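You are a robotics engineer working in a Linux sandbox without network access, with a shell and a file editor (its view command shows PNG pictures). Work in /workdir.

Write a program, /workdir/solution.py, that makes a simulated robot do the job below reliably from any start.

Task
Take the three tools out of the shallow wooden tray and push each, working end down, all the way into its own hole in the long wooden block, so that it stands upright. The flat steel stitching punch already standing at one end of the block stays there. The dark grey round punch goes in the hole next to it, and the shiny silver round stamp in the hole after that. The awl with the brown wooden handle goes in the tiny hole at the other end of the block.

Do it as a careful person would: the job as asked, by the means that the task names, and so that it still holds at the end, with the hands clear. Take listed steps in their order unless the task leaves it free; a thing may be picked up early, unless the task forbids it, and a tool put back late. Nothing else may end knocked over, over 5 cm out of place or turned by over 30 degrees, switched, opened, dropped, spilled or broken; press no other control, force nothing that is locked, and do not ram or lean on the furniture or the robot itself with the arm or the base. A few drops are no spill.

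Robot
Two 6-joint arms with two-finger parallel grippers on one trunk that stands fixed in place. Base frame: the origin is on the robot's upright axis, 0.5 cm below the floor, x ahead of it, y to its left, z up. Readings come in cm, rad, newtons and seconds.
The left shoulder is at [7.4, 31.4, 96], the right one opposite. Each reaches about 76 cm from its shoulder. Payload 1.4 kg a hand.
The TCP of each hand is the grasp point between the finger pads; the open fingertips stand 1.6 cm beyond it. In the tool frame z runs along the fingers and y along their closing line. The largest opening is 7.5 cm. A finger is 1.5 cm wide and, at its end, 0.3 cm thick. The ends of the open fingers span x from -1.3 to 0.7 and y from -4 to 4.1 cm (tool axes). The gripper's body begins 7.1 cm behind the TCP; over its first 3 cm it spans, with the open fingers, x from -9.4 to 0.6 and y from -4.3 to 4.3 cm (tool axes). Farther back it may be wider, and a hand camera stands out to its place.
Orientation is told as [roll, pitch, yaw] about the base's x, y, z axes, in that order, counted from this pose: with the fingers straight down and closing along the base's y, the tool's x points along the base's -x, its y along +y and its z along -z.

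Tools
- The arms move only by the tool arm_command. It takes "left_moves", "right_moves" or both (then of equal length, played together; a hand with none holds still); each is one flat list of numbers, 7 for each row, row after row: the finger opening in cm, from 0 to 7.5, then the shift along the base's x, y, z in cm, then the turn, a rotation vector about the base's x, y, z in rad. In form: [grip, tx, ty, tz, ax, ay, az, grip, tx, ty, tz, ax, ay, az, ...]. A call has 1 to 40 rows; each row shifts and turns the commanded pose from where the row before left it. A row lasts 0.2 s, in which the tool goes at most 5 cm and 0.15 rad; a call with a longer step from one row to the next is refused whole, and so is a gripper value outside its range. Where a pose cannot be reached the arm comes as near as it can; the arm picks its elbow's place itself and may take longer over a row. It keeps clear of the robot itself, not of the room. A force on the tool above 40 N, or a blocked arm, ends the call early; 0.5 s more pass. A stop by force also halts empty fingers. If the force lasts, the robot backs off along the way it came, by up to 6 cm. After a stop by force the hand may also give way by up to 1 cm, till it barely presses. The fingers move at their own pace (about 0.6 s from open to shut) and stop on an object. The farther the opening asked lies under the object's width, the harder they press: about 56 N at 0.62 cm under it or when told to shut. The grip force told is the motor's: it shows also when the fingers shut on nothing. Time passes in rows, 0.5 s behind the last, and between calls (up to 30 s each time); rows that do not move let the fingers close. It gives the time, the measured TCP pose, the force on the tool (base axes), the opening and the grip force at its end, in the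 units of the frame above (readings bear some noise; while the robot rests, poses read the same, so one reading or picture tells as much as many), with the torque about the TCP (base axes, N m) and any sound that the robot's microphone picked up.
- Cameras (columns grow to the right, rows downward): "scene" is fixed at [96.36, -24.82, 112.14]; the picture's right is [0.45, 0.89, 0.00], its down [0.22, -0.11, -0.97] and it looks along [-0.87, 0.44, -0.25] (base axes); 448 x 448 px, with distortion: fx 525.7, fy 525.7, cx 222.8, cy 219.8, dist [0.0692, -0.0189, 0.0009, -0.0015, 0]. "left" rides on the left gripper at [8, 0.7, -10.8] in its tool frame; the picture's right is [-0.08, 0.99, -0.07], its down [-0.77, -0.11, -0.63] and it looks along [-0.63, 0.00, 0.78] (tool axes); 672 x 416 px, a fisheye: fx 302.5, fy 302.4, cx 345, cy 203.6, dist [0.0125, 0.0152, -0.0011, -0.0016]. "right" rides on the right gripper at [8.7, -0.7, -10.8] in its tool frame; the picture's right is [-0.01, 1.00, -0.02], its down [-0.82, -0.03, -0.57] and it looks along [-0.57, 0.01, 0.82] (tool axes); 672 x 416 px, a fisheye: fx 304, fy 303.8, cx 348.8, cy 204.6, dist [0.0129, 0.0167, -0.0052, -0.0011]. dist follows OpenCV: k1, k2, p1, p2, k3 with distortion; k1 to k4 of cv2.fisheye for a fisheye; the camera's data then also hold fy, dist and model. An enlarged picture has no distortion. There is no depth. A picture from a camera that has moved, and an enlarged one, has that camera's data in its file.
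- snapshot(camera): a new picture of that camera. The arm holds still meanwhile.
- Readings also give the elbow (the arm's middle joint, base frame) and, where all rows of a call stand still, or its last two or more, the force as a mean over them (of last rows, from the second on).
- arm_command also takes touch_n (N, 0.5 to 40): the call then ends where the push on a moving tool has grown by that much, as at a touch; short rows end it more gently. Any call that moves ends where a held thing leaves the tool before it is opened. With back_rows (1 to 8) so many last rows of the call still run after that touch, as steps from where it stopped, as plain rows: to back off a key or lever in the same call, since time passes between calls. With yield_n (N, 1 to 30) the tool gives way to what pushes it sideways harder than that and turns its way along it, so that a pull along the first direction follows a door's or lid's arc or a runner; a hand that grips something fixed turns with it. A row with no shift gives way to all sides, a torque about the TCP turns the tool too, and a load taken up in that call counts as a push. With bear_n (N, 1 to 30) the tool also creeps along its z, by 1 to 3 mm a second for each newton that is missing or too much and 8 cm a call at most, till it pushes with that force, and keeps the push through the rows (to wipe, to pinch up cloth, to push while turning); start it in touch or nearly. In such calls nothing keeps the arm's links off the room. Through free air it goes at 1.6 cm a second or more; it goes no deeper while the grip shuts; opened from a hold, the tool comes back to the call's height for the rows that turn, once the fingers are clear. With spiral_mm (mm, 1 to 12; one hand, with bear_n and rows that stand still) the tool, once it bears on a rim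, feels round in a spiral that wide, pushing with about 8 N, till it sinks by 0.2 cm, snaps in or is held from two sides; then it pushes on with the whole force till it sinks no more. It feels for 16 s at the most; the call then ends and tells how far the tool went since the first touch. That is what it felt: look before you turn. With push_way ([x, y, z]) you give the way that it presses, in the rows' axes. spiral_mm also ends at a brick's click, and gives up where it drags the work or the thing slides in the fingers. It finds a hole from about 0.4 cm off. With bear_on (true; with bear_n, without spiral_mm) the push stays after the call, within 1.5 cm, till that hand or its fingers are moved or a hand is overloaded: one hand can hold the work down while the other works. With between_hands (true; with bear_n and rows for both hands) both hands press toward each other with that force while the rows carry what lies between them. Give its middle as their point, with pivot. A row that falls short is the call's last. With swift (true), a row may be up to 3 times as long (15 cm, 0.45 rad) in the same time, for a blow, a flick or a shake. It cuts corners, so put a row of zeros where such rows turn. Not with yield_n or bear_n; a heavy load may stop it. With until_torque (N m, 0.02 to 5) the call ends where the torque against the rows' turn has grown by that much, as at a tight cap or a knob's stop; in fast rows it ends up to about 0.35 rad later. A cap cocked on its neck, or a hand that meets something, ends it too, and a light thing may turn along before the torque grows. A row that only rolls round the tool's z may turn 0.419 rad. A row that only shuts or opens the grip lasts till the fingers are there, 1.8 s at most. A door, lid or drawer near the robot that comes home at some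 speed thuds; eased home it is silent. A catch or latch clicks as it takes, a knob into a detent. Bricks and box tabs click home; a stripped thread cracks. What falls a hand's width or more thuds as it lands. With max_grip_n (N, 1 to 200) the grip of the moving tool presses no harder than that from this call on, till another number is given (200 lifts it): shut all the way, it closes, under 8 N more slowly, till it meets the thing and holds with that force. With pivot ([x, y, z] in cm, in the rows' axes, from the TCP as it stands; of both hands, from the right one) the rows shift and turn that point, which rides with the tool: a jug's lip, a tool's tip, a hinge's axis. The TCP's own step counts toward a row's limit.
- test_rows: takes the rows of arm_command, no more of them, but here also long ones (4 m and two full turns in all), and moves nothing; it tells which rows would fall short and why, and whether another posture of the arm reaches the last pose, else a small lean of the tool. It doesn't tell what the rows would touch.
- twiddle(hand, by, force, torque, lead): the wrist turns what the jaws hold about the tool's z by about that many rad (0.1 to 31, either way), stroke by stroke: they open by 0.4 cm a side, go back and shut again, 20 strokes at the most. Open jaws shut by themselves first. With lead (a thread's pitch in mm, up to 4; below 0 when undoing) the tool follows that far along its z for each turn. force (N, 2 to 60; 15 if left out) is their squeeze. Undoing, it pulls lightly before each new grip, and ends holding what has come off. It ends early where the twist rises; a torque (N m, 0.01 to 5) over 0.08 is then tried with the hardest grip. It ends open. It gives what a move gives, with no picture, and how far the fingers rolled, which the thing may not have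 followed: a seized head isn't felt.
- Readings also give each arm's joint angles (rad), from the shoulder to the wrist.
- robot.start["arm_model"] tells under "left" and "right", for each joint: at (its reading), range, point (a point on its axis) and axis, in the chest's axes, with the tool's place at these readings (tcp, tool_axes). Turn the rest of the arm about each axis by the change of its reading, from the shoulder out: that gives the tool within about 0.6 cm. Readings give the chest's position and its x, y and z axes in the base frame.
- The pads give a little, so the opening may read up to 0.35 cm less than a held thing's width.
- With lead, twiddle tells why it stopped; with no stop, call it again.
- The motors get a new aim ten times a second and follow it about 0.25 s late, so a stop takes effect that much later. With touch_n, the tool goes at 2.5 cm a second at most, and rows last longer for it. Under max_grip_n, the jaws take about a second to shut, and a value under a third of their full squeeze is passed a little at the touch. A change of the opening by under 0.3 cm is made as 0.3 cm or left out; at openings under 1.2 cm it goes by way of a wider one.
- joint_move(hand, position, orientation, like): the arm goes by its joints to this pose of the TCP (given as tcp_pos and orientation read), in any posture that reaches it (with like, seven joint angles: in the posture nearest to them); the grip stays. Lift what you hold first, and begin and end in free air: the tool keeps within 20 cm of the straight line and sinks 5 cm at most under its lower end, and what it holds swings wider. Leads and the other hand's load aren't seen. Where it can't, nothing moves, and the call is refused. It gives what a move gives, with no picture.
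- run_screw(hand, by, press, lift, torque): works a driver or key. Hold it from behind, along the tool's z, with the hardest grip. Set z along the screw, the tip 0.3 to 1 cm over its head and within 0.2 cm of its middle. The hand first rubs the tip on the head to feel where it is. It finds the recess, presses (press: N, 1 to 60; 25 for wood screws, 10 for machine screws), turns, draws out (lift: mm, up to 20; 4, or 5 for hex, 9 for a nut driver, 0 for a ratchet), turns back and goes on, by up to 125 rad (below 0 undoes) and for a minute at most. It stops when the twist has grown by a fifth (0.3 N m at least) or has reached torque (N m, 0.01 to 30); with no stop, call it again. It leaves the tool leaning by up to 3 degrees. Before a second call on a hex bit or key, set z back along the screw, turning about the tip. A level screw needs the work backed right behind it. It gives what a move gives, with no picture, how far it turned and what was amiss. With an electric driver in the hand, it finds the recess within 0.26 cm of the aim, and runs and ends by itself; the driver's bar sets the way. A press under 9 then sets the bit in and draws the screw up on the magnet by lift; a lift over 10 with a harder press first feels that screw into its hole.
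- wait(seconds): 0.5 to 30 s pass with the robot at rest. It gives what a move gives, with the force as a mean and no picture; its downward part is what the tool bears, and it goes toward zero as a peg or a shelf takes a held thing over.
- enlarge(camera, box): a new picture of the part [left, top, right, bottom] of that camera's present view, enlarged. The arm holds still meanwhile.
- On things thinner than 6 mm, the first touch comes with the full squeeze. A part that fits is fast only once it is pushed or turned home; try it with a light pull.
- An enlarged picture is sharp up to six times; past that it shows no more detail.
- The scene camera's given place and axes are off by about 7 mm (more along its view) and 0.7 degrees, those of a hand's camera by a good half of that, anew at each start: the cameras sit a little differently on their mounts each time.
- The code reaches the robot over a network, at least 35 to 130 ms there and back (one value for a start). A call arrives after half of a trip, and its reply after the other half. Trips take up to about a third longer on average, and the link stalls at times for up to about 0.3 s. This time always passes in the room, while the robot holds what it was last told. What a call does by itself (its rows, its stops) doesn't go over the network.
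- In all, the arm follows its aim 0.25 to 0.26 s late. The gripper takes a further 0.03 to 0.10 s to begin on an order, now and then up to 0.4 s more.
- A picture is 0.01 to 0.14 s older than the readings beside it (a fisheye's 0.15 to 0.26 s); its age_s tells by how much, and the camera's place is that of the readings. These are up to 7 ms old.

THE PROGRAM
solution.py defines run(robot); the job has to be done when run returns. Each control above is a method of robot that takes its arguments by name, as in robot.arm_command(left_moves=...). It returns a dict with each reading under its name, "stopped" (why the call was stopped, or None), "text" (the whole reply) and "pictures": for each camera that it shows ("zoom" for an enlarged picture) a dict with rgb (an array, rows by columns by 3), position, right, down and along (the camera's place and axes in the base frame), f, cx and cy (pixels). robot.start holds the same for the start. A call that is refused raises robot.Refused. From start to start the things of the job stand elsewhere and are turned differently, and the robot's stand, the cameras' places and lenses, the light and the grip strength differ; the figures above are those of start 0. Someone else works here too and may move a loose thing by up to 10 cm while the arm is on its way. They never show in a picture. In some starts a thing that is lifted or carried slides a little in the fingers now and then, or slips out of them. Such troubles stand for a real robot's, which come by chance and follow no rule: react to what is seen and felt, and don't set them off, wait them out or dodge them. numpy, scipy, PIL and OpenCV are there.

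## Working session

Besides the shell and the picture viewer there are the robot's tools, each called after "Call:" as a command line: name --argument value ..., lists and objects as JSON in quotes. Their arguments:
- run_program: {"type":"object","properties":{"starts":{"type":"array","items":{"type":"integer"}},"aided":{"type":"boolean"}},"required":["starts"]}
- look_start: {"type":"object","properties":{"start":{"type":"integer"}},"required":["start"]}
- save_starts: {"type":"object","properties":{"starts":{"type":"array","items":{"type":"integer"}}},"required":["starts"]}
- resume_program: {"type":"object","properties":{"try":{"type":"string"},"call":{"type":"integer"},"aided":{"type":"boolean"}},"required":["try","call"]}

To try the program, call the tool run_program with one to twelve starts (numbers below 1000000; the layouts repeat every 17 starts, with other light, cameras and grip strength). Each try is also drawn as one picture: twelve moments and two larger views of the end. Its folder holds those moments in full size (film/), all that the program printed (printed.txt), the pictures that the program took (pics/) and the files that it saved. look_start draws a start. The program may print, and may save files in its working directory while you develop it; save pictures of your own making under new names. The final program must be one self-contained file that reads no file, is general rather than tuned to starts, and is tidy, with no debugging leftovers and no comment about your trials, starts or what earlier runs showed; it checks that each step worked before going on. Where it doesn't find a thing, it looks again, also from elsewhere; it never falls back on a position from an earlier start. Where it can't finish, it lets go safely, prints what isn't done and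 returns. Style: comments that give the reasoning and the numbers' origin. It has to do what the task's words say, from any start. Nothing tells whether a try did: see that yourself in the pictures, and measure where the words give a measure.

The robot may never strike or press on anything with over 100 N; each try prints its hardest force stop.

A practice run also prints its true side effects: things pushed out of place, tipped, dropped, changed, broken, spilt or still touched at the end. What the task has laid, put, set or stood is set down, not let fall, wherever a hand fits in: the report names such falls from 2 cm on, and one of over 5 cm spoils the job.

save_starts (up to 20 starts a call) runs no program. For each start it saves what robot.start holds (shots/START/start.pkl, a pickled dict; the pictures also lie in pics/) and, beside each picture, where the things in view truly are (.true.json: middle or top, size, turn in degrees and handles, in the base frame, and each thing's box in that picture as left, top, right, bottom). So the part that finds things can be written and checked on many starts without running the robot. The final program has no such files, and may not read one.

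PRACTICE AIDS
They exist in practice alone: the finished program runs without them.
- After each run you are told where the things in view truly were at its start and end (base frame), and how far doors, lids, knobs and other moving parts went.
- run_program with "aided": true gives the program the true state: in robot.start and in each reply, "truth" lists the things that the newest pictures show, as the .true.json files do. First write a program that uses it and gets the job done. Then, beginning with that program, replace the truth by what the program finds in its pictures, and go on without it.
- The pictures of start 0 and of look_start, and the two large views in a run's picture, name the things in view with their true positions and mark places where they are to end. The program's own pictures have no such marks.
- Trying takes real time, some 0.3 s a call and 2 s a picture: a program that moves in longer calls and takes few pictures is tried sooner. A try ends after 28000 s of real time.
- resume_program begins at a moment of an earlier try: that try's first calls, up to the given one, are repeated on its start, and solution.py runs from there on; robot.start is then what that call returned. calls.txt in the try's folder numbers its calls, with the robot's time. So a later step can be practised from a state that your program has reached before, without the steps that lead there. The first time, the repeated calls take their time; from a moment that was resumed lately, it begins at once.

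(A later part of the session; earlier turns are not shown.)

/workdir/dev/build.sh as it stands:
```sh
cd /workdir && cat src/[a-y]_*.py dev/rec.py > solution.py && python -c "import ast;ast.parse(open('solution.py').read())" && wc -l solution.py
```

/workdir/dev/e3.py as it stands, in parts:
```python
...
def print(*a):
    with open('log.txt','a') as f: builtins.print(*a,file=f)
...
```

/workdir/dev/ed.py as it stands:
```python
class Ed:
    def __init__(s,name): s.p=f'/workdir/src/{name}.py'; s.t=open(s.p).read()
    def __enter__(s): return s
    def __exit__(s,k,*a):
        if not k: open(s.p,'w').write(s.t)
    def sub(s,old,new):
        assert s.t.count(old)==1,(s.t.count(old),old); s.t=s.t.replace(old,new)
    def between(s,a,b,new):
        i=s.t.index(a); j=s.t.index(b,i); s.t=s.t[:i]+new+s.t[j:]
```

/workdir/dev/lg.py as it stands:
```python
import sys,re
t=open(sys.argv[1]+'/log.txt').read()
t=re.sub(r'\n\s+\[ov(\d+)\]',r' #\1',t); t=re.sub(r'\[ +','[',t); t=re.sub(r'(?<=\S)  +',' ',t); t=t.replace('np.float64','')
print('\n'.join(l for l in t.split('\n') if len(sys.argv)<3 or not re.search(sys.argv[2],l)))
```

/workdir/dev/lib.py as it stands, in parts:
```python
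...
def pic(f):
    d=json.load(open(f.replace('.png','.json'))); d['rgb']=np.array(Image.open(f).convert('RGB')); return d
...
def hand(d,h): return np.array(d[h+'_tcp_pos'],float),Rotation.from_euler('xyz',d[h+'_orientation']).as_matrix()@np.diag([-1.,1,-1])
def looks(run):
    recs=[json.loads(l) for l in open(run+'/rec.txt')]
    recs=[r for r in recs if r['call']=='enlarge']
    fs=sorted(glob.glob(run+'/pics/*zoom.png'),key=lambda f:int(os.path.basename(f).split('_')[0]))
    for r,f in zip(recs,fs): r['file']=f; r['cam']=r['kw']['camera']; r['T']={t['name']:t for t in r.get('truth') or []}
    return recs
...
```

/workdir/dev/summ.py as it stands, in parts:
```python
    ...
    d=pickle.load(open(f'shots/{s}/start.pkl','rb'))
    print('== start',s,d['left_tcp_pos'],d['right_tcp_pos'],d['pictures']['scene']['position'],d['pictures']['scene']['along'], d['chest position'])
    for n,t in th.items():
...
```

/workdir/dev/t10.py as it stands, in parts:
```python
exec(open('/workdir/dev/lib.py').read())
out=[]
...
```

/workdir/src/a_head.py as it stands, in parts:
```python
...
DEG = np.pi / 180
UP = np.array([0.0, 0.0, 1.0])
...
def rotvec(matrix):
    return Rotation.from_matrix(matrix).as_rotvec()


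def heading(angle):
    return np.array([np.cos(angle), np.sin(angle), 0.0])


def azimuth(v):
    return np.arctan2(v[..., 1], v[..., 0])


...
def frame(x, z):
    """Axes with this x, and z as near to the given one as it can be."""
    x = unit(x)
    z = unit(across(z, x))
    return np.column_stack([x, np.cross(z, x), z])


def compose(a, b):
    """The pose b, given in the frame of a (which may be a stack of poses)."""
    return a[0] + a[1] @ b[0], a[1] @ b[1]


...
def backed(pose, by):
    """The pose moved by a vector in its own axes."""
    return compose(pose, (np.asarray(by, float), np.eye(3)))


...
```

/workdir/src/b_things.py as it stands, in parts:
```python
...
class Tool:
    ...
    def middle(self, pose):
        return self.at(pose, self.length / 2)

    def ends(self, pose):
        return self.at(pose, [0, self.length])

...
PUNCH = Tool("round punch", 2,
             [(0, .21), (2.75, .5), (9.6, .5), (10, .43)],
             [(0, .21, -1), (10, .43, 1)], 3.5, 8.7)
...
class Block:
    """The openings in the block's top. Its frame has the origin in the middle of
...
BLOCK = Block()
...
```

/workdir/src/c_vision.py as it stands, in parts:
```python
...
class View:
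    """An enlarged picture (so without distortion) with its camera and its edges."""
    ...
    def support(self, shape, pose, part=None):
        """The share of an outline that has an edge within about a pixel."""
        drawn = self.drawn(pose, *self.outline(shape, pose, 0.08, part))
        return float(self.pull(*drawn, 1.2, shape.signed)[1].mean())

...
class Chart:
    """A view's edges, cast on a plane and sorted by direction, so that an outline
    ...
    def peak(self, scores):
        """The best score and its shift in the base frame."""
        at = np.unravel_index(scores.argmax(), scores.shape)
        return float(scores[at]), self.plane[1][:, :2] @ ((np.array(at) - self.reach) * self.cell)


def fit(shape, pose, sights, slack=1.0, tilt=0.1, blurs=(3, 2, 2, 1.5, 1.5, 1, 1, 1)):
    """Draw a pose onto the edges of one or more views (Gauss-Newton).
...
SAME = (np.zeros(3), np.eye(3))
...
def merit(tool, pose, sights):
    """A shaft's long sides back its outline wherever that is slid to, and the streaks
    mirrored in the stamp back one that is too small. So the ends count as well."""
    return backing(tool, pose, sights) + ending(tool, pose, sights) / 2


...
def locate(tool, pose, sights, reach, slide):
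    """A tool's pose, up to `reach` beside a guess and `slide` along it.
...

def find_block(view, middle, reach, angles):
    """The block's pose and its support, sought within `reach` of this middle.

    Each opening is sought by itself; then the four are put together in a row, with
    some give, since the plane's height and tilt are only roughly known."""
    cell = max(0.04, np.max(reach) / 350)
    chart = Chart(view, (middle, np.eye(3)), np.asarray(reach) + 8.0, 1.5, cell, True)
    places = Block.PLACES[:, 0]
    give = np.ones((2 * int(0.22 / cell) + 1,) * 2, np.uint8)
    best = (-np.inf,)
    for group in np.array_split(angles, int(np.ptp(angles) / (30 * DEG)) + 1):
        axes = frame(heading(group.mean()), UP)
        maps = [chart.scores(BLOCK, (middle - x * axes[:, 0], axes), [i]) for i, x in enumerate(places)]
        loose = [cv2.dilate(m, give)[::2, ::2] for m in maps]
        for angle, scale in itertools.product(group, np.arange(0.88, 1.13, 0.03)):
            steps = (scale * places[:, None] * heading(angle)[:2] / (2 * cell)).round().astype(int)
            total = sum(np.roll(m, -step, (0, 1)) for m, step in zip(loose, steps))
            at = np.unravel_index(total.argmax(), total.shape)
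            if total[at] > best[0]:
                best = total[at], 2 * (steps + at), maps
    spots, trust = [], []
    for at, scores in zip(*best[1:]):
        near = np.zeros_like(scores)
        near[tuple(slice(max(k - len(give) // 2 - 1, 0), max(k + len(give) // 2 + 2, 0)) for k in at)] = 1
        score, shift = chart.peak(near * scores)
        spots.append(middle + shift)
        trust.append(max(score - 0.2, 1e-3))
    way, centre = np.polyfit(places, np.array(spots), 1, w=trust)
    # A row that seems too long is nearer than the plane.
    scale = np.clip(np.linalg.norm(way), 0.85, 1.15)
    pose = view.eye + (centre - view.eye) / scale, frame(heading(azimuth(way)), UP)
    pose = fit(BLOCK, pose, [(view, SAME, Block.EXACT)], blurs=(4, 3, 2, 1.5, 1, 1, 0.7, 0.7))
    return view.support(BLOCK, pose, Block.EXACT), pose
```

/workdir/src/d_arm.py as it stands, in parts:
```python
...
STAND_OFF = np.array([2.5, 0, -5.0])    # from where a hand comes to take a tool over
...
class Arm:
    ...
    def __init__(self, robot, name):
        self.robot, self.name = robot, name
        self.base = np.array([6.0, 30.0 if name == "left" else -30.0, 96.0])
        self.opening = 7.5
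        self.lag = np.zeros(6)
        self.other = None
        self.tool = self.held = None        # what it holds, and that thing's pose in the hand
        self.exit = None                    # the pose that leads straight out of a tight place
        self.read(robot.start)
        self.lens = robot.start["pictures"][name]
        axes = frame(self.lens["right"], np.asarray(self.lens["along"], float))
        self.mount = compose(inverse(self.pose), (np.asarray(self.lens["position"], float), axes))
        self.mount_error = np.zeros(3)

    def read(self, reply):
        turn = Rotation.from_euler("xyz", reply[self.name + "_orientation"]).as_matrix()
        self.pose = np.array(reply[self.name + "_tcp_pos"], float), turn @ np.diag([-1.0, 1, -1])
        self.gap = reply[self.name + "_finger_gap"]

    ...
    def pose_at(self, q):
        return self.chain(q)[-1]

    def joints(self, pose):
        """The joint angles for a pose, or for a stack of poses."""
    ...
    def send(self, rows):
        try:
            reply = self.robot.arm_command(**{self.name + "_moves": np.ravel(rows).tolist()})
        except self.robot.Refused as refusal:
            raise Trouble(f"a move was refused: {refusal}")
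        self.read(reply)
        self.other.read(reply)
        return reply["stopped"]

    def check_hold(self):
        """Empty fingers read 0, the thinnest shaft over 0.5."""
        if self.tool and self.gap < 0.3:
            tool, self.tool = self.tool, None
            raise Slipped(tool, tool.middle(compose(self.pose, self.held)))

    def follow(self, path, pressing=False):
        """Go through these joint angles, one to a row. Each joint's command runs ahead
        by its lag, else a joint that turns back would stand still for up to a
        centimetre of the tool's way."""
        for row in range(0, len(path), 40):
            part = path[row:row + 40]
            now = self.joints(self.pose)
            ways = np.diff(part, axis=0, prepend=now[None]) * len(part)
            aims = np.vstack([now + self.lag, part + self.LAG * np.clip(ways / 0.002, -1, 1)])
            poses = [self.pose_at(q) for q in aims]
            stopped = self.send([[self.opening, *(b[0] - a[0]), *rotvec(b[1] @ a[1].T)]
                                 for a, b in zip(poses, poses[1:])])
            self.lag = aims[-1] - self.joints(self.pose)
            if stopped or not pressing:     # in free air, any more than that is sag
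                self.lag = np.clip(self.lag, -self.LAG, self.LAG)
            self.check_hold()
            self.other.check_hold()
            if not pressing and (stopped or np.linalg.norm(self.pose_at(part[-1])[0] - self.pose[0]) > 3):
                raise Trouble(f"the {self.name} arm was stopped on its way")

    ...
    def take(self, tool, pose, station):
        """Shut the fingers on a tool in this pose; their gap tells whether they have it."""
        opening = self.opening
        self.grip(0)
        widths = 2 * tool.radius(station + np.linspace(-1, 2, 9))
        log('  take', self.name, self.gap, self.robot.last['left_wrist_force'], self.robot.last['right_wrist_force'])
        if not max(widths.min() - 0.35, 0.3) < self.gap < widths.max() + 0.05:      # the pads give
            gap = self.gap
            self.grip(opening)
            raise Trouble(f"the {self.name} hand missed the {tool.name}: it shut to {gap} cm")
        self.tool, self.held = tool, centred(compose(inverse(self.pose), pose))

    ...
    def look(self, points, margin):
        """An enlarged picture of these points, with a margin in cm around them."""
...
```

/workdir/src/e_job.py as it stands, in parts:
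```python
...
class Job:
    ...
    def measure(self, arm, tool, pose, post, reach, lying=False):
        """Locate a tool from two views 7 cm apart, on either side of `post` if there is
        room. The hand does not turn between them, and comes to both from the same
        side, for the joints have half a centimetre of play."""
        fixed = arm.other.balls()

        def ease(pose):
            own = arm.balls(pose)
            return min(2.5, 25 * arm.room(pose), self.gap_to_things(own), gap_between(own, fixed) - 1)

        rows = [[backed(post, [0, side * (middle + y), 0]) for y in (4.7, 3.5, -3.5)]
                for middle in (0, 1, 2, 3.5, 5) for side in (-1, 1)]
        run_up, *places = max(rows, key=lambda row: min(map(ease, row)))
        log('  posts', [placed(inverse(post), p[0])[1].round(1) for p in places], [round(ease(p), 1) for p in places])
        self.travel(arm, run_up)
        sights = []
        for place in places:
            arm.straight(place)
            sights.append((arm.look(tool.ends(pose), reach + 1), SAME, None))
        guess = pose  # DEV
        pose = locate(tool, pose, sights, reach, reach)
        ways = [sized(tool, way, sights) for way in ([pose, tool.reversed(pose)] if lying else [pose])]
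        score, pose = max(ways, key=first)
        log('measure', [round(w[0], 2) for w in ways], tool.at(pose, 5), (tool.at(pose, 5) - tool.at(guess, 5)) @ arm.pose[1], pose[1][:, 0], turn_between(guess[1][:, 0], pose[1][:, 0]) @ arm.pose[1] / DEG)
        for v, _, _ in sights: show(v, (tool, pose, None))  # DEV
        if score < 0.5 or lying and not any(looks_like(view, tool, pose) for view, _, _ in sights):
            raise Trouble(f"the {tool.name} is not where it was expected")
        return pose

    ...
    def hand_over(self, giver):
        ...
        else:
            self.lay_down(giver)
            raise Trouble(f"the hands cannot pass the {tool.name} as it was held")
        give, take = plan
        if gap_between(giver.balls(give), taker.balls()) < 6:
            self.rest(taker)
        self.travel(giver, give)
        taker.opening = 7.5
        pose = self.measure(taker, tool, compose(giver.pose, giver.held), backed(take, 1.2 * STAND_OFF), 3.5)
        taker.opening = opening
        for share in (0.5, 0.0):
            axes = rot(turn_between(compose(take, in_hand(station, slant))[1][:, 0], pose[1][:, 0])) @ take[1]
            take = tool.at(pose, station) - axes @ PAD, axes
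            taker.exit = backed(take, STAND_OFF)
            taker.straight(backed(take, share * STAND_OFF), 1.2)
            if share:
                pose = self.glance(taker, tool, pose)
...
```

```bash
cd /workdir && python dev/st.py 014 | cut -c1-230 | sed 's/; the commanded pose is now.*}/}/' | awk '/block is no longer/{c++; if(c>3) next} /punch is not where/{d++; if(d>3) next} {print}'; python dev/lg.py runs/014_start101 | grep -B3 'TROUBLE.*block is no' | head -12 | cut -c1-200
```

```text
014_start101 cal ['0.68', '0.84'] ["END 1015.4 ['round stamp', 'awl']"]
    awl   M.91/.34 G.91 d0.1 L1.30 M1.07 G.84 R2.73 hhhiP | S0.68 B0.98 z-3.3 lean2
    stamp M1.15/.83 G.98 d-0.7 L0.65 {82 stopped in row 9 (left hand): the held thing left the tool} 
        <<82 156.2 the round stamp has slipped out of the fingers>> M1.17/.86 G1.10 d0.1 L0.65 {96 stopped in row 8 (left hand): the held thing left the tool} 
        <<96 179.0 the round stamp has slipped out of the fingers>> M1.2/.88 G1.07 d-0.3 L0.65 M1.19 G1.16 R0.70 
        <<130 253.9 the block is no longer where it was seen>> 
        <<137 273.5 the block is no longer where it was seen>> 
        <<144 293.1 the block is no longer where it was seen>> 
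    punch M1.26/.94 G1.28 d-0.2 L0.90 M.18 
        <<217 462.7 the round punch is not where it was expected>> M.24 
        <<224 484.7 the round punch is not where it was expected>> M.41 
        <<230 493.8 the round punch is not where it was expected>> M.3 
    awl  
    stamp
    punch M1.25/.94 G1.17 d-0.3 L0.90 M1.13 G1.17 R0.93 
014_start103 cal ['0.61', '0.76'] ["END 341.0 ['round stamp', 'awl', 'round punch']"]
    awl   M.85/.32 G.82 d-0.1 L1.17 M.67 G.61 R2.74 hhhiP | S0.61 B0.95 z-3.3 lean8
    stamp M1.09/.78 G1.08 d-0.2 L0.66 M.68 G.83 R0.69 hhhiP | S0.61 B0.83 z-3.2 lean1
    punch M1.14/.87 G.89 d-0.2 L0.91 {128 stopped in row 9 (left hand): the held thing left the tool} 
        <<128 222.9 the round punch has slipped out of the fingers>> M1.17/.87 G1.01 d-0.3 L0.93 M.87 G.91 R0.91 hhhiP I.77 I.77 I.98 | S0.84 B0.83 z-3.2 lean1
014_start107 cal ['0.78', '0.88'] ["END 303.0 ['round stamp', 'awl', 'round punch']"]
    awl   M.87/.44 G.80 d0.1 L1.22 M.91 G.95 R2.72 hhiP | S0.66 B0.98 z-3.2 lean3
    stamp M1.07/.8 G1.12 d-0.3 L0.66 M.77 G.86 R0.68 hhiP | S0.75 B0.86 z-3.2 lean1
    punch M1.21/.94 G.15 
        <<117 202.6 the round punch is no longer where it was seen>> M1.21/.89 G1.12 d0.0 L0.92 M.9 G.84 R0.94 hhiP I.86 I.70 I.97 | S0.89 B0.85 z-3.2 lean3
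014_start108 cal ['0.83', '0.81'] ["END 489.6 ['round stamp', 'awl', 'round punch']"]
    awl   M1.05/.39 M.87/.27 G.90 d-0.1 L1.09 M.89 G.67 R2.72 hhhhhhhhhhhhhh 
        <<85 159.6 the awl does not go into its hole>> hhhhhiP | S0.66 B0.96 z-3.2 lean8
    stamp M1.09/.72 G1.18 d-0.4 L0.67 {133 stopped in row 8 (left hand): the held thing left the tool} 
        <<133 234.0 the round stamp has slipped out of the fingers>> M1.12/.8 G1.18 d-0.2 L0.67 M1.03 G1.11 R0.64 hhhhihhiP | S0.76 B0.79 z-3.2 lean0
    punch M1.19/.92 G1.15 d-0.1 L0.90 {215 stopped in row 11 (left hand): the held thing left the tool} 
        <<215 375.4 the round punch has slipped out of the fingers>> 
        <<219 381.4 the round punch is no longer where it was seen>> M1.15/.89 G1.23 d-0.3 L0.90 M1.12 G1.06 R0.93 hiP I.83 I.61 I.97 | S0.86 B0.83 z-3.1 lean1
  travel left 0 0 20.3 9.65 6.65 29
    block right 0.98 [0.25 0.47 0.47]
    block left 0.66 [0.61 0.88 0.09] #033
TROUBLE 130 253.9 the block is no longer where it was seen
--
  travel left 0 0 18.96 11.56 8.56 26
    block right 0.98 [0.4 0.16 0.55]
    block left 0.63 [0.87 0.66 0.11] #034
TROUBLE 137 273.5 the block is no longer where it was seen
--
  travel left 0 0 19.24 8.02 5.02 30
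    block right 0.98 [0.56 0.19 0.47]
```

```bash
cd /workdir && python dev/lg.py runs/014_start101 | grep -E 'observer|block left' | head -6 | cut -c1-120;  python dev/lg.py runs/014_start101 'travel|lying' | sed -n '/===== round punch/,$p' | sed -n '7,20p' | cut -c1-200; echo; python dev/lg.py runs/014_start107 'travel' | sed -n '/===== round punch/,$p' | head -14 | cut -c1-200; echo;  python dev/lg.py runs/014_start108 'travel|block|steer|pad' | sed -n '/insertion/,$p' | head -17 | cut -c1-130
```

```text
  observer (50, 30, 44)
    block left 0.99 [-1.76 -1.72 1.73]
    block left 0.99 [0.11 -0.11 -0.1 ]
    block left 0.99 [0.01 -0. -0.01]
    block left 0.99 [0. -0. -0.]
    block left 0.99 [0.01 -0.01 -0.01]
glance 1.28 [0.2 -0.15 -0.04] [-0.02 0.02 -0.18] #054
down [-0.08 -0.01 -0.21] [-2.1, 2.2, 1.4]
  take left 0.9 [-0.9, 1.2, 1.7] [-4.3, -3.4, -2.8]
  handover [45.86 13.06 93.6 ] [-0.22 -0.84 0.5 ] 0.39 2.36 16 [-0.22 0.36 1.61 0.91 -0.39 -1.66] [0.71 0.25 1.98 -0.08 -0.1 1.51]
  posts [(-8.5), (-1.5)] [2.5, 2.5]
measure [(0.18)] [79.57 1.89 98.25] [-26.99 11.79 20.13] [-0.17 -0.87 0.46] [-0.54 3.52 0.36] #055 #056
TROUBLE 217 462.7 the round punch is not where it was expected
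  handover [45.99 15.42 94.81] [-0.25 -0.93 0.26] 0.36 2.36 16 [-0.27 0.33 1.55 1. -0.13 -1.65] [0.71 0.32 2.16 -0.54 -0.03 1.64]
  posts [(-7.0), (0.0)] [2.5, (1.9)]
measure [(0.24)] [36.12 10.05 98.23] [4.87 -0.55 -7.46] [-0.42 -0.9 0.11] [-8.71 -6.94 6.05] #057 #058
TROUBLE 224 484.7 the round punch is not where it was expected
  handover [45.99 22.67 94.81] [-0.25 -0.93 0.26] 0.33 2.36 16 [-0.08 0.29 1.6 1.02 -0.17 -1.46] [0.84 0.48 1.92 -0.46 -0.16 1.69]
  posts [(-7.0), (0.0)] [2.5, (2.2)]
measure [(0.41)] [68.14 7.26 93.14] [-22.62 2.66 12.03] [-0.77 -0.62 0.16] [-9.14 -33.64 6.68] #059 #060

===== round punch 184.9
    lying round punch ((1.21), array([41.8, 19.7, 80. ]))
  grasp left 3.5 (-1, 5) 0 0.53
    lying round punch ((1.17), array([41.5, 19.2, 81.5]))
  grasp left 3.5 (-1, 0) 0 0.62
  posts [(-3.5), (3.5)] [2.5, 2.5]
measure [(1.21), (0.94)] [41.59 19.37 81.17] [-0.14 0.08 0.29] [-0.93 -0.37 -0.01] [0.01 -3.56 -0.22] #037 #038
  grasp left 3.5 (-1, 0) 0 0.62
glance 0.15 [1.25 -0.34 0. ] [-0.07 -0.16 8.1 ] #039
TROUBLE 117 202.6 the round punch is no longer where it was seen
    lying round punch ((1.03), array([44.9, 17.8, 79.8])) ((0.99), array([43.1, 17.7, 82.4]))
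  grasp left 3.5 (-1, 0) 0 0.55
    lying round punch ((1.24), array([44.1, 17.5, 81. ])) ((0.9), array([44.1, 17.5, 80.6]))
  grasp left 3.5 (-1, 0) 0 0.55

  insertion right 0.3 0.0 9.85
  observer (50, 30, 40)
sight [-1.03 -0.87 3.78] [0.07 0.05 1. ] [0.75, 0.82] moved [-0.39 0.1 0.38] #009 #010
sight [0.18 -0.28 0.27] [0.01 -0.02 1. ] [0.65, 0.76] moved [0. -0.08 -0.14] #011 #012
sight [0.05 0.18 -0.17] [0. -0.02 1. ] [0.64, 0.72] moved [0.02 -0.02 -0.01] #013 #014
sight [0.09 0.16 -0.13] [0. -0.01 1. ] [0.65, 0.72] moved [-0.02 -0.01 0. ] #015 #016
sight [-0.11 0.14 -0.22] [0. -0.01 1. ] [0.64, 0.74] moved [-0.02 0.01 0.09] #017 #018
sight [0.05 0.17 -0.13] [-0. -0.01 1. ] [0.63, 0.73] moved [0.03 0.04 -0.06] #019 #020
sight [-0.05 0.31 -0.01] [-0. -0.02 1. ] [0.62, 0.71] moved [-0.03 -0.01 -0.03] #021 #022
sight [0.11 0.16 0.01] [-0.01 -0.02 1. ] [0.62, 0.72] moved [-0. 0.1 -0. ] #023 #024
sight [0.22 0.28 0.04] [-0.01 -0.01 1. ] [0.62, 0.74] moved [-0.04 -0.05 0.1 ] #025 #026
sight [-0.14 0.22 -0.04] [-0. -0.02 1. ] [0.62, 0.73] moved [0.02 0.02 -0.13] #027 #028
sight [0.14 0.19 -0.08] [-0.01 -0.02 1. ] [0.62, 0.74] moved [0.01 0.06 -0.05] #029 #030
sight [0.24 0.14 0.05] [-0.01 -0.01 1. ] [0.63, 0.73] moved [0. -0.01 0.16] #031 #032
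sight [-0.16 0.26 0.06] [0.01 -0.01 1. ] [0.64, 0.75] moved [-0.02 -0. 0. ] #033 #034
sight [-0.08 0.23 -0.01] [0.01 -0.01 1. ] [0.62, 0.72] moved [-0.04 0.04 -0.09] #035 #036
TROUBLE 85 159.6 the awl does not go into its hole
```

```bash
cd /workdir && python - <<'E'
exec(open('/workdir/dev/lib.py').read())
R=[json.loads(l) for l in open('/workdir/runs/014_start108/rec.txt')]
prev=None
for r in R[36:62]:
    if r['call']=='arm_command' and 'right_moves' in r['kw']:
        m=np.reshape(r['kw']['right_moves'],(-1,7))
        if prev: print(r['n'],len(m),m[:,1:4].sum(0),np.subtract(r['right_tcp_pos'],prev['right_tcp_pos']),m[:,4:].sum(0)*100,(np.subtract(r['right_joint angles'],prev['right_joint angles'])*1000).round(),r['right_wrist_force'])
        prev=r
E
python dev/mont.py 3 480 14:101:o33 14:101:o34 14:101:o55 14:101:o56 14:101:o57 14:101:o58
```

```text
42 11 [13.03  6.08 -5.58] [13.36  5.94 -5.45] [ -3.73 -41.94  48.61] [  61.  208.    0.   -5. -600.    0. -454.] [6.4, 1.9, 2.7]
46 14 [-0.32  0.08 -3.43] [-0.28  0.28 -3.32] [ 4.92  7.47 -0.09] [-16.  42.   0.  47. -41. -65.  23.] [1.1, 1.5, 1.8]
49 15 [-0.32 -0.43 -0.42] [-0.37 -0.36 -0.44] [0.79 0.13 0.2 ] [ -7. -20.   0.  50. -29. -11.  -4.] [1.6, 1.7, 1.3]
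52 15 [ 0.02 -0.06 -0.04] [-0.04  0.02  0.05] [0.05 0.07 0.  ] [ 0. -3.  0.  2. -2. -3.  0.] [0.9, 0.8, 2.2]
55 15 [ 0.01 -0.06 -0.01] [ 0.08 -0.13 -0.19] [0.08 0.14 0.05] [-3.  2.  0.  5. -5. -2. -2.] [-2.7, 0.4, -0.3]
58 16 [-0.01 -0.   -0.13] [-0.04  0.07  0.16] [0.14 0.92 0.01] [ 0.  1.  0. -7.  9. -7. -5.] [1.3, 1.3, 1.8]
61 15 [-0.12 -0.04 -0.  ] [-0.07 -0.11  0.13] [-0.4  -0.23  0.62] [-2. -1.  0. -5. 10. -2. -7.] [1.5, 0.9, 2.8]
```

View /workdir/dev/m.png

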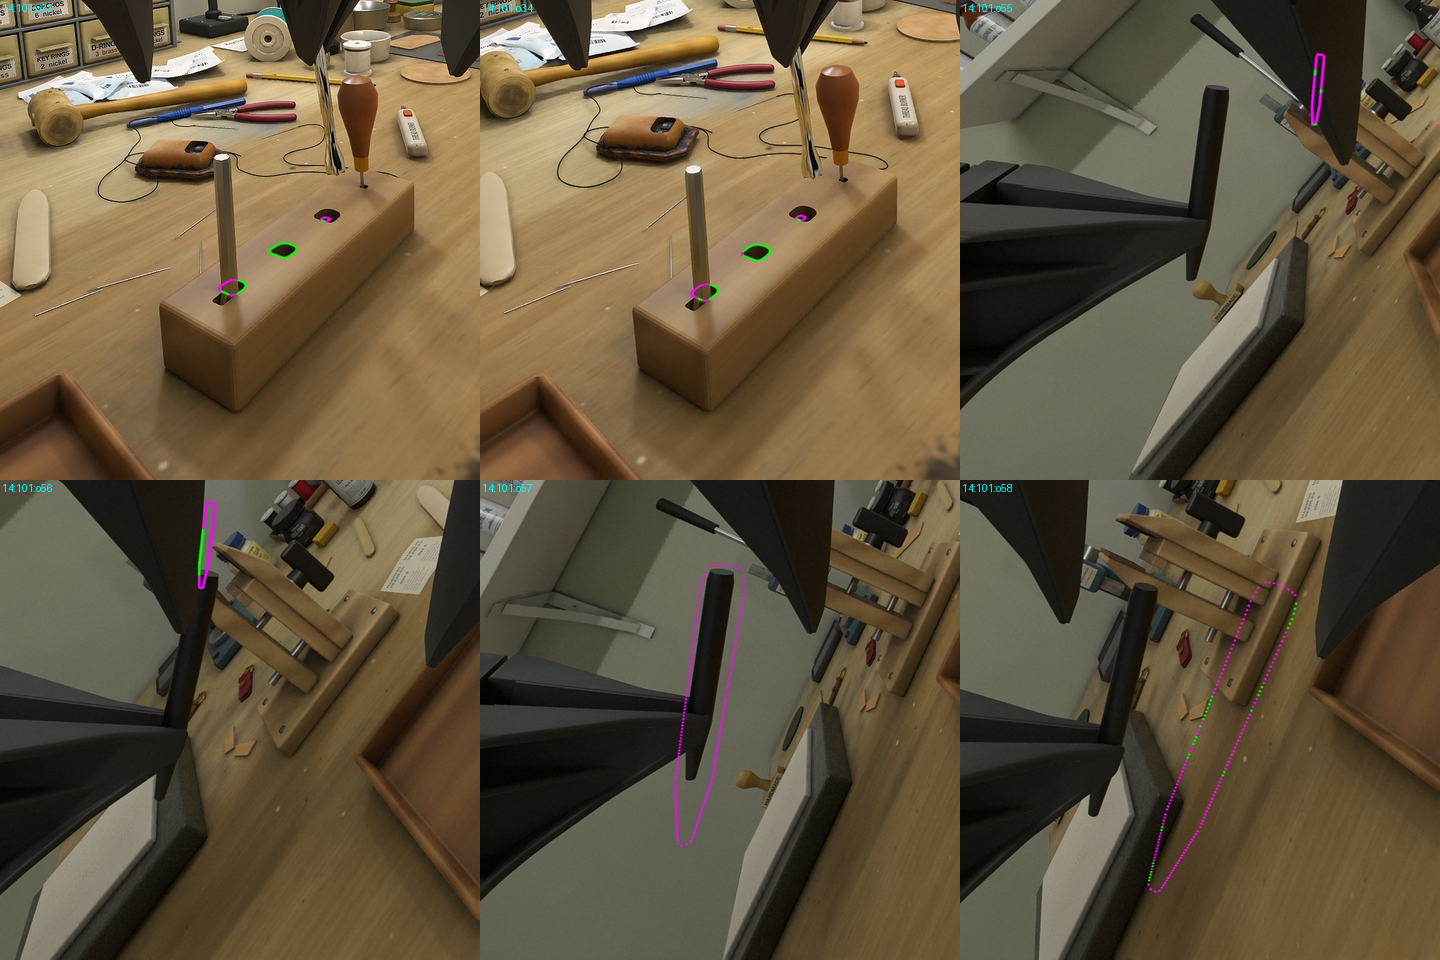

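```bash
cd /workdir && python - <<'E'
exec(open('dev/ed.py').read())
with Ed('c_vision') as e:
    e.t=e.t[:e.t.index('def find_block(')]+'''def find_block(view, middle, reach, angles):
    """The block's support and its pose, sought within `reach` of this middle.

    Each opening is sought by itself; then the four are put together in a row, with
    some give, since the plane's height and tilt are only roughly known. A row that
    is one hole off scores nearly as well, so the best few are all fitted."""
    cell = max(0.04, np.max(reach) / 350)
    chart = Chart(view, (middle, np.eye(3)), np.asarray(reach) + 8.0, 1.5, cell, True)
    places, give, apart = Block.PLACES[:, 0], int(0.22 / cell), int(1 / cell)

    def around(at, cells):
        return tuple(slice(max(k - cells, 0), max(k + cells + 1, 0)) for k in at)

    def fitted(cells, maps):
        spots, trust = [], []
        for at, scores in zip(cells, maps):
            near = np.zeros_like(scores)
            near[around(at, give + 1)] = 1
            score, shift = chart.peak(near * scores)
            spots.append(middle + shift)
            trust.append(max(score - 0.2, 1e-3))
        way, centre = np.polyfit(places, np.array(spots), 1, w=trust)
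        scale = np.clip(np.linalg.norm(way), 0.85, 1.15)    # a row that seems too long is nearer than the plane
        pose = view.eye + (centre - view.eye) / scale, frame(heading(azimuth(way)), UP)
        pose = fit(BLOCK, pose, [(view, SAME, Block.EXACT)], blurs=(4, 3, 2, 1.5, 1, 1, 0.7, 0.7))
        return view.support(BLOCK, pose, Block.EXACT), pose

    rows = []
    for group in np.array_split(angles, int(np.ptp(angles) / (30 * DEG)) + 1):
        axes = frame(heading(group.mean()), UP)
        maps = [chart.scores(BLOCK, (middle - x * axes[:, 0], axes), [i]) for i, x in enumerate(places)]
        loose = [cv2.dilate(m, np.ones((2 * give + 1,) * 2, np.uint8))[::2, ::2] for m in maps]
        for angle, scale in itertools.product(group, np.arange(0.88, 1.13, 0.03)):
            steps = (scale * places[:, None] * heading(angle)[:2] / (2 * cell)).round().astype(int)
            total = sum(np.roll(m, -step, (0, 1)) for m, step in zip(loose, steps))
            for _ in range(2):
                at = np.unravel_index(total.argmax(), total.shape)
                rows.append((total[at], 2 * (steps + at), maps))
                total[around(at, apart)] = -1
    found = []
    while rows and len(found) < 4:
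        _, cells, maps = max(rows, key=first)
        found.append(fitted(cells, maps))
        rows = [row for row in rows if np.abs(row[1] - cells).max() > 2 * apart]
    return max(found, key=first)


'''
with Ed('d_arm') as e:
    e.between("            ways = np.diff(part","            self.check_hold()",'''            ways = np.diff(part, axis=0, prepend=now[None]) * len(part)
            leads = self.LAG * np.clip(ways / 0.002, -1, 1)
            poses = [self.pose_at(q) for q in np.vstack([now + self.lead, part + leads])]
            stopped = self.send([[self.opening, *(b[0] - a[0]), *rotvec(b[1] @ a[1].T)]
                                 for a, b in zip(poses, poses[1:])])
            # What a joint is still short of its goal is sag in free air, and pressure in touch.
            self.lead = 0.0 if stopped else leads[-1] + pressing * (part[-1] - self.joints(self.pose))
''')
    e.sub("        self.lag = np.zeros(6)\n","        self.lead = 0.0                     # how far the joints' commands are ahead of them\n")
with Ed('e_job') as e:
    e.sub('''        pose = locate(tool, pose, sights, reach, reach)
        ways =''','''        # Both views are off alike, so it is enough that the tool is found in one of them.
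        poses = [locate(tool, locate(tool, pose, [one], reach, reach), sights, 1.2, 1.2) for one in sights]
        pose = max(poses, key=lambda pose: merit(tool, pose, sights))
        ways =''')
    e.sub("backed(take, 1.2 * STAND_OFF), 3.5)","backed(take, 1.2 * STAND_OFF), 5.5)")
    e.sub("arm.look(tool.ends(pose), reach + 1)","arm.look(tool.ends(pose), max(reach, 2.5))")
E
cat > dev/t11.py <<'E'
exec(open('/workdir/dev/lib.py').read())
d='/workdir/runs/014_start101'; L=looks(d); F=[json.loads(l) for l in open(d+'/fits.txt')]
for f in F:
    if len(f['items'])==1 and f['items'][0][0]=='block':
        v=View(pic(L[f['look']-1]['file'])); v.eye=np.array(f['eye']); t0=time.time()
        s,p=find_block(v,np.array([46.6,-25.6,83.8]),9,(92+np.arange(-12,13,2))*DEG); print(f['ov'],round(s,2),p[0],round(time.time()-t0,1),end=' | ')
print()
for a,b in zip(F,F[1:]):
    if len(a['items'])==1 and a['look']==b['look'] and a['items'][0][0]=='round punch' and 55<=a['ov']<=69:
        S=[]
        for f,r in ((a,L[a['look']-2]),(b,L[a['look']-1])):
            v=View(pic(r['file'])); v.eye=np.array(f['eye']); S.append((v,SAME,None))
        tool=PUNCH; pose=compose(hand(r,'left'),(np.array([-3.5,0,.9]),np.eye(3))); t0=time.time()
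        poses = [locate(tool, locate(tool, pose, [one], 5.5, 5.5), S, 1.2, 1.2) for one in S]
        print(a['ov'],[(round(merit(tool,p,S),2).item(),((tool.middle(p)-tool.middle(pose))@hand(r,'right')[1]).round(1)) for p in poses],round(time.time()-t0,1))
E
python dev/t11.py
```

```text
33 0.98 [ 46.25 -27.65  86.39] 0.4 | 34 0.99 [ 46.34 -27.7   86.76] 0.2 | 35 0.98 [ 46.21 -27.66  86.23] 0.2 | 36 0.97 [ 46.21 -27.59  86.45] 0.2 | 37 0.98 [ 46.26 -27.53  86.2 ] 0.2 | 38 0.99 [ 46.19 -27.62  86.27] 0.2 | 39 0.98 [ 46.23 -27.52  86.21] 0.2 | 74 0.94 [ 46.51 -27.61  86.35] 0.3 | 75 0.95 [ 46.53 -27.53  86.53] 0.3 | 84 0.95 [ 46.47 -27.45  86.58] 0.3 | 85 0.95 [ 46.54 -27.5   86.55] 0.2 | 86 0.94 [ 46.52 -27.66  86.33] 0.2 | 87 0.94 [ 46.46 -27.67  86.36] 0.2 | 88 0.95 [ 46.49 -27.56  86.54] 0.2 | 89 0.95 [ 46.51 -27.64  86.55] 0.3 | 90 0.94 [ 46.5  -27.52  86.29] 0.2 | 91 0.94 [ 46.47 -27.47  86.58] 0.2 | 92 0.94 [ 46.51 -27.65  86.35] 0.2 | 93 0.94 [ 46.49 -27.57  86.53] 0.2 | 
55 [(0.96, array([ 1. ,  2.5, -3. ])), (0.85, array([ 1.2,  2.5, -2.7]))] 1.8
57 [(1.02, array([ 1.3,  2.7, -2.2])), (0.91, array([ 1.5,  2.8, -1.9]))] 1.7
59 [(1.06, array([ 1.1,  2.9, -3. ])), (0.47, array([ 0.1,  1.5, -4.4]))] 1.9
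61 [(1.1, array([ 1.1,  3. , -2.6])), (0.62, array([0.8, 1.1, 7.7]))] 1.6
63 [(1.09, array([ 0.2,  3.2, -2.6])), (1.09, array([ 0.2,  3.2, -2.6]))] 1.8
65 [(1.09, array([ 0.3,  3.2, -2.6])), (1.09, array([ 0.3,  3.2, -2.6]))] 1.7
67 [(1.1, array([ 1.3,  2.8, -2.4])), (1.04, array([ 1.4,  2.8, -2.2]))] 1.6
69 [(1.01, array([ 1.3,  2.7, -2.3])), (0.93, array([ 1.5,  2.8, -2. ]))] 1.5
```

```bash
cd /workdir && sh dev/build.sh && for d in runs/01[34]_*; do echo -n "${d:5} "; python dev/lg.py $d 'travel' | grep -A2 handover | grep -E 'measure|posts' | sed -E 's/measure \[\(([0-9.]+)\)\] \[[^]]*\] (\[[^]]*\]).*/\2;/; s/ *posts \[[^]]*\] /e/; s/[()]//g' | head -6 | tr '\n' ' '; echo; done
```

```text
1488 solution.py
013_start101 e[0.7, 1.7] [-1.42 0.29 1.5 ]; e[2.5, 2.5] [-2.82 -2.15 -0.76]; e[2.5, 2.5] [-1.86 -3.15 -1.22]; 
013_start103 e[2.5, 2.5] [-0.33 0.16 -0.06]; e[2.5, 2.5] [0.11 0.18 0.35]; e[2.5, 2.5] [-0.07 0.27 -0.31]; 
013_start105 e[2.5, 2.0] [-0.52 -0.51 0.79]; e[2.5, 2.5] [0.91 0.75 0.14]; e[2.5, 2.5] [0.72 1.49 0.47]; 
013_start107 e[2.5, 1.0] [0.13 0.19 -0.67]; e[2.5, 2.5] [-0.41 0.24 0.25]; e[2.5, 2.5] [0.13 -0.6 -0.06]; 
013_start108 e[2.5, 2.5] [-0.04 -0.09 0.89]; e[2.5, 2.5] [-0.39 -0.15 0.8 ]; e[2.5, 2.5] [0.34 0.19 0.52]; 
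013_start2 e[2.5, 2.5] [0.21 0.84 -0.02]; e[2.5, 2.5] [-0.68 -1.12 -0.32]; e[2.5, 2.5] [0.17 1.42 -0.65]; 
014_start101 e[0.7, 1.6] [-0.74 0.26 1.29]; e[2.5, 2.5] [-2.78 -0.61 -1.2 ]; e[2.5, 2.5] [-26.99 11.79 20.13]; 
014_start103 e[2.5, 2.5] [-0.01 0.11 -0.34]; e[2.5, 2.5] [-0.04 0.07 0.45]; e[2.5, 2.5] [-0.05 0.19 -0.01]; 
014_start107 e[0.9, 2.1] [-0.37 0.35 -0.41]; e[2.5, 2.5] [-0.05 -0.49 0.01]; e[2.5, 2.5] [0.55 -0.79 -0.04]; 
014_start108 e[2.5, 2.5] [-0.32 0.03 0.26]; e[2.5, 2.5] [-0.09 0.18 0.21]; e[2.5, 2.5] [-0.09 -0.1 0.49]; 
```

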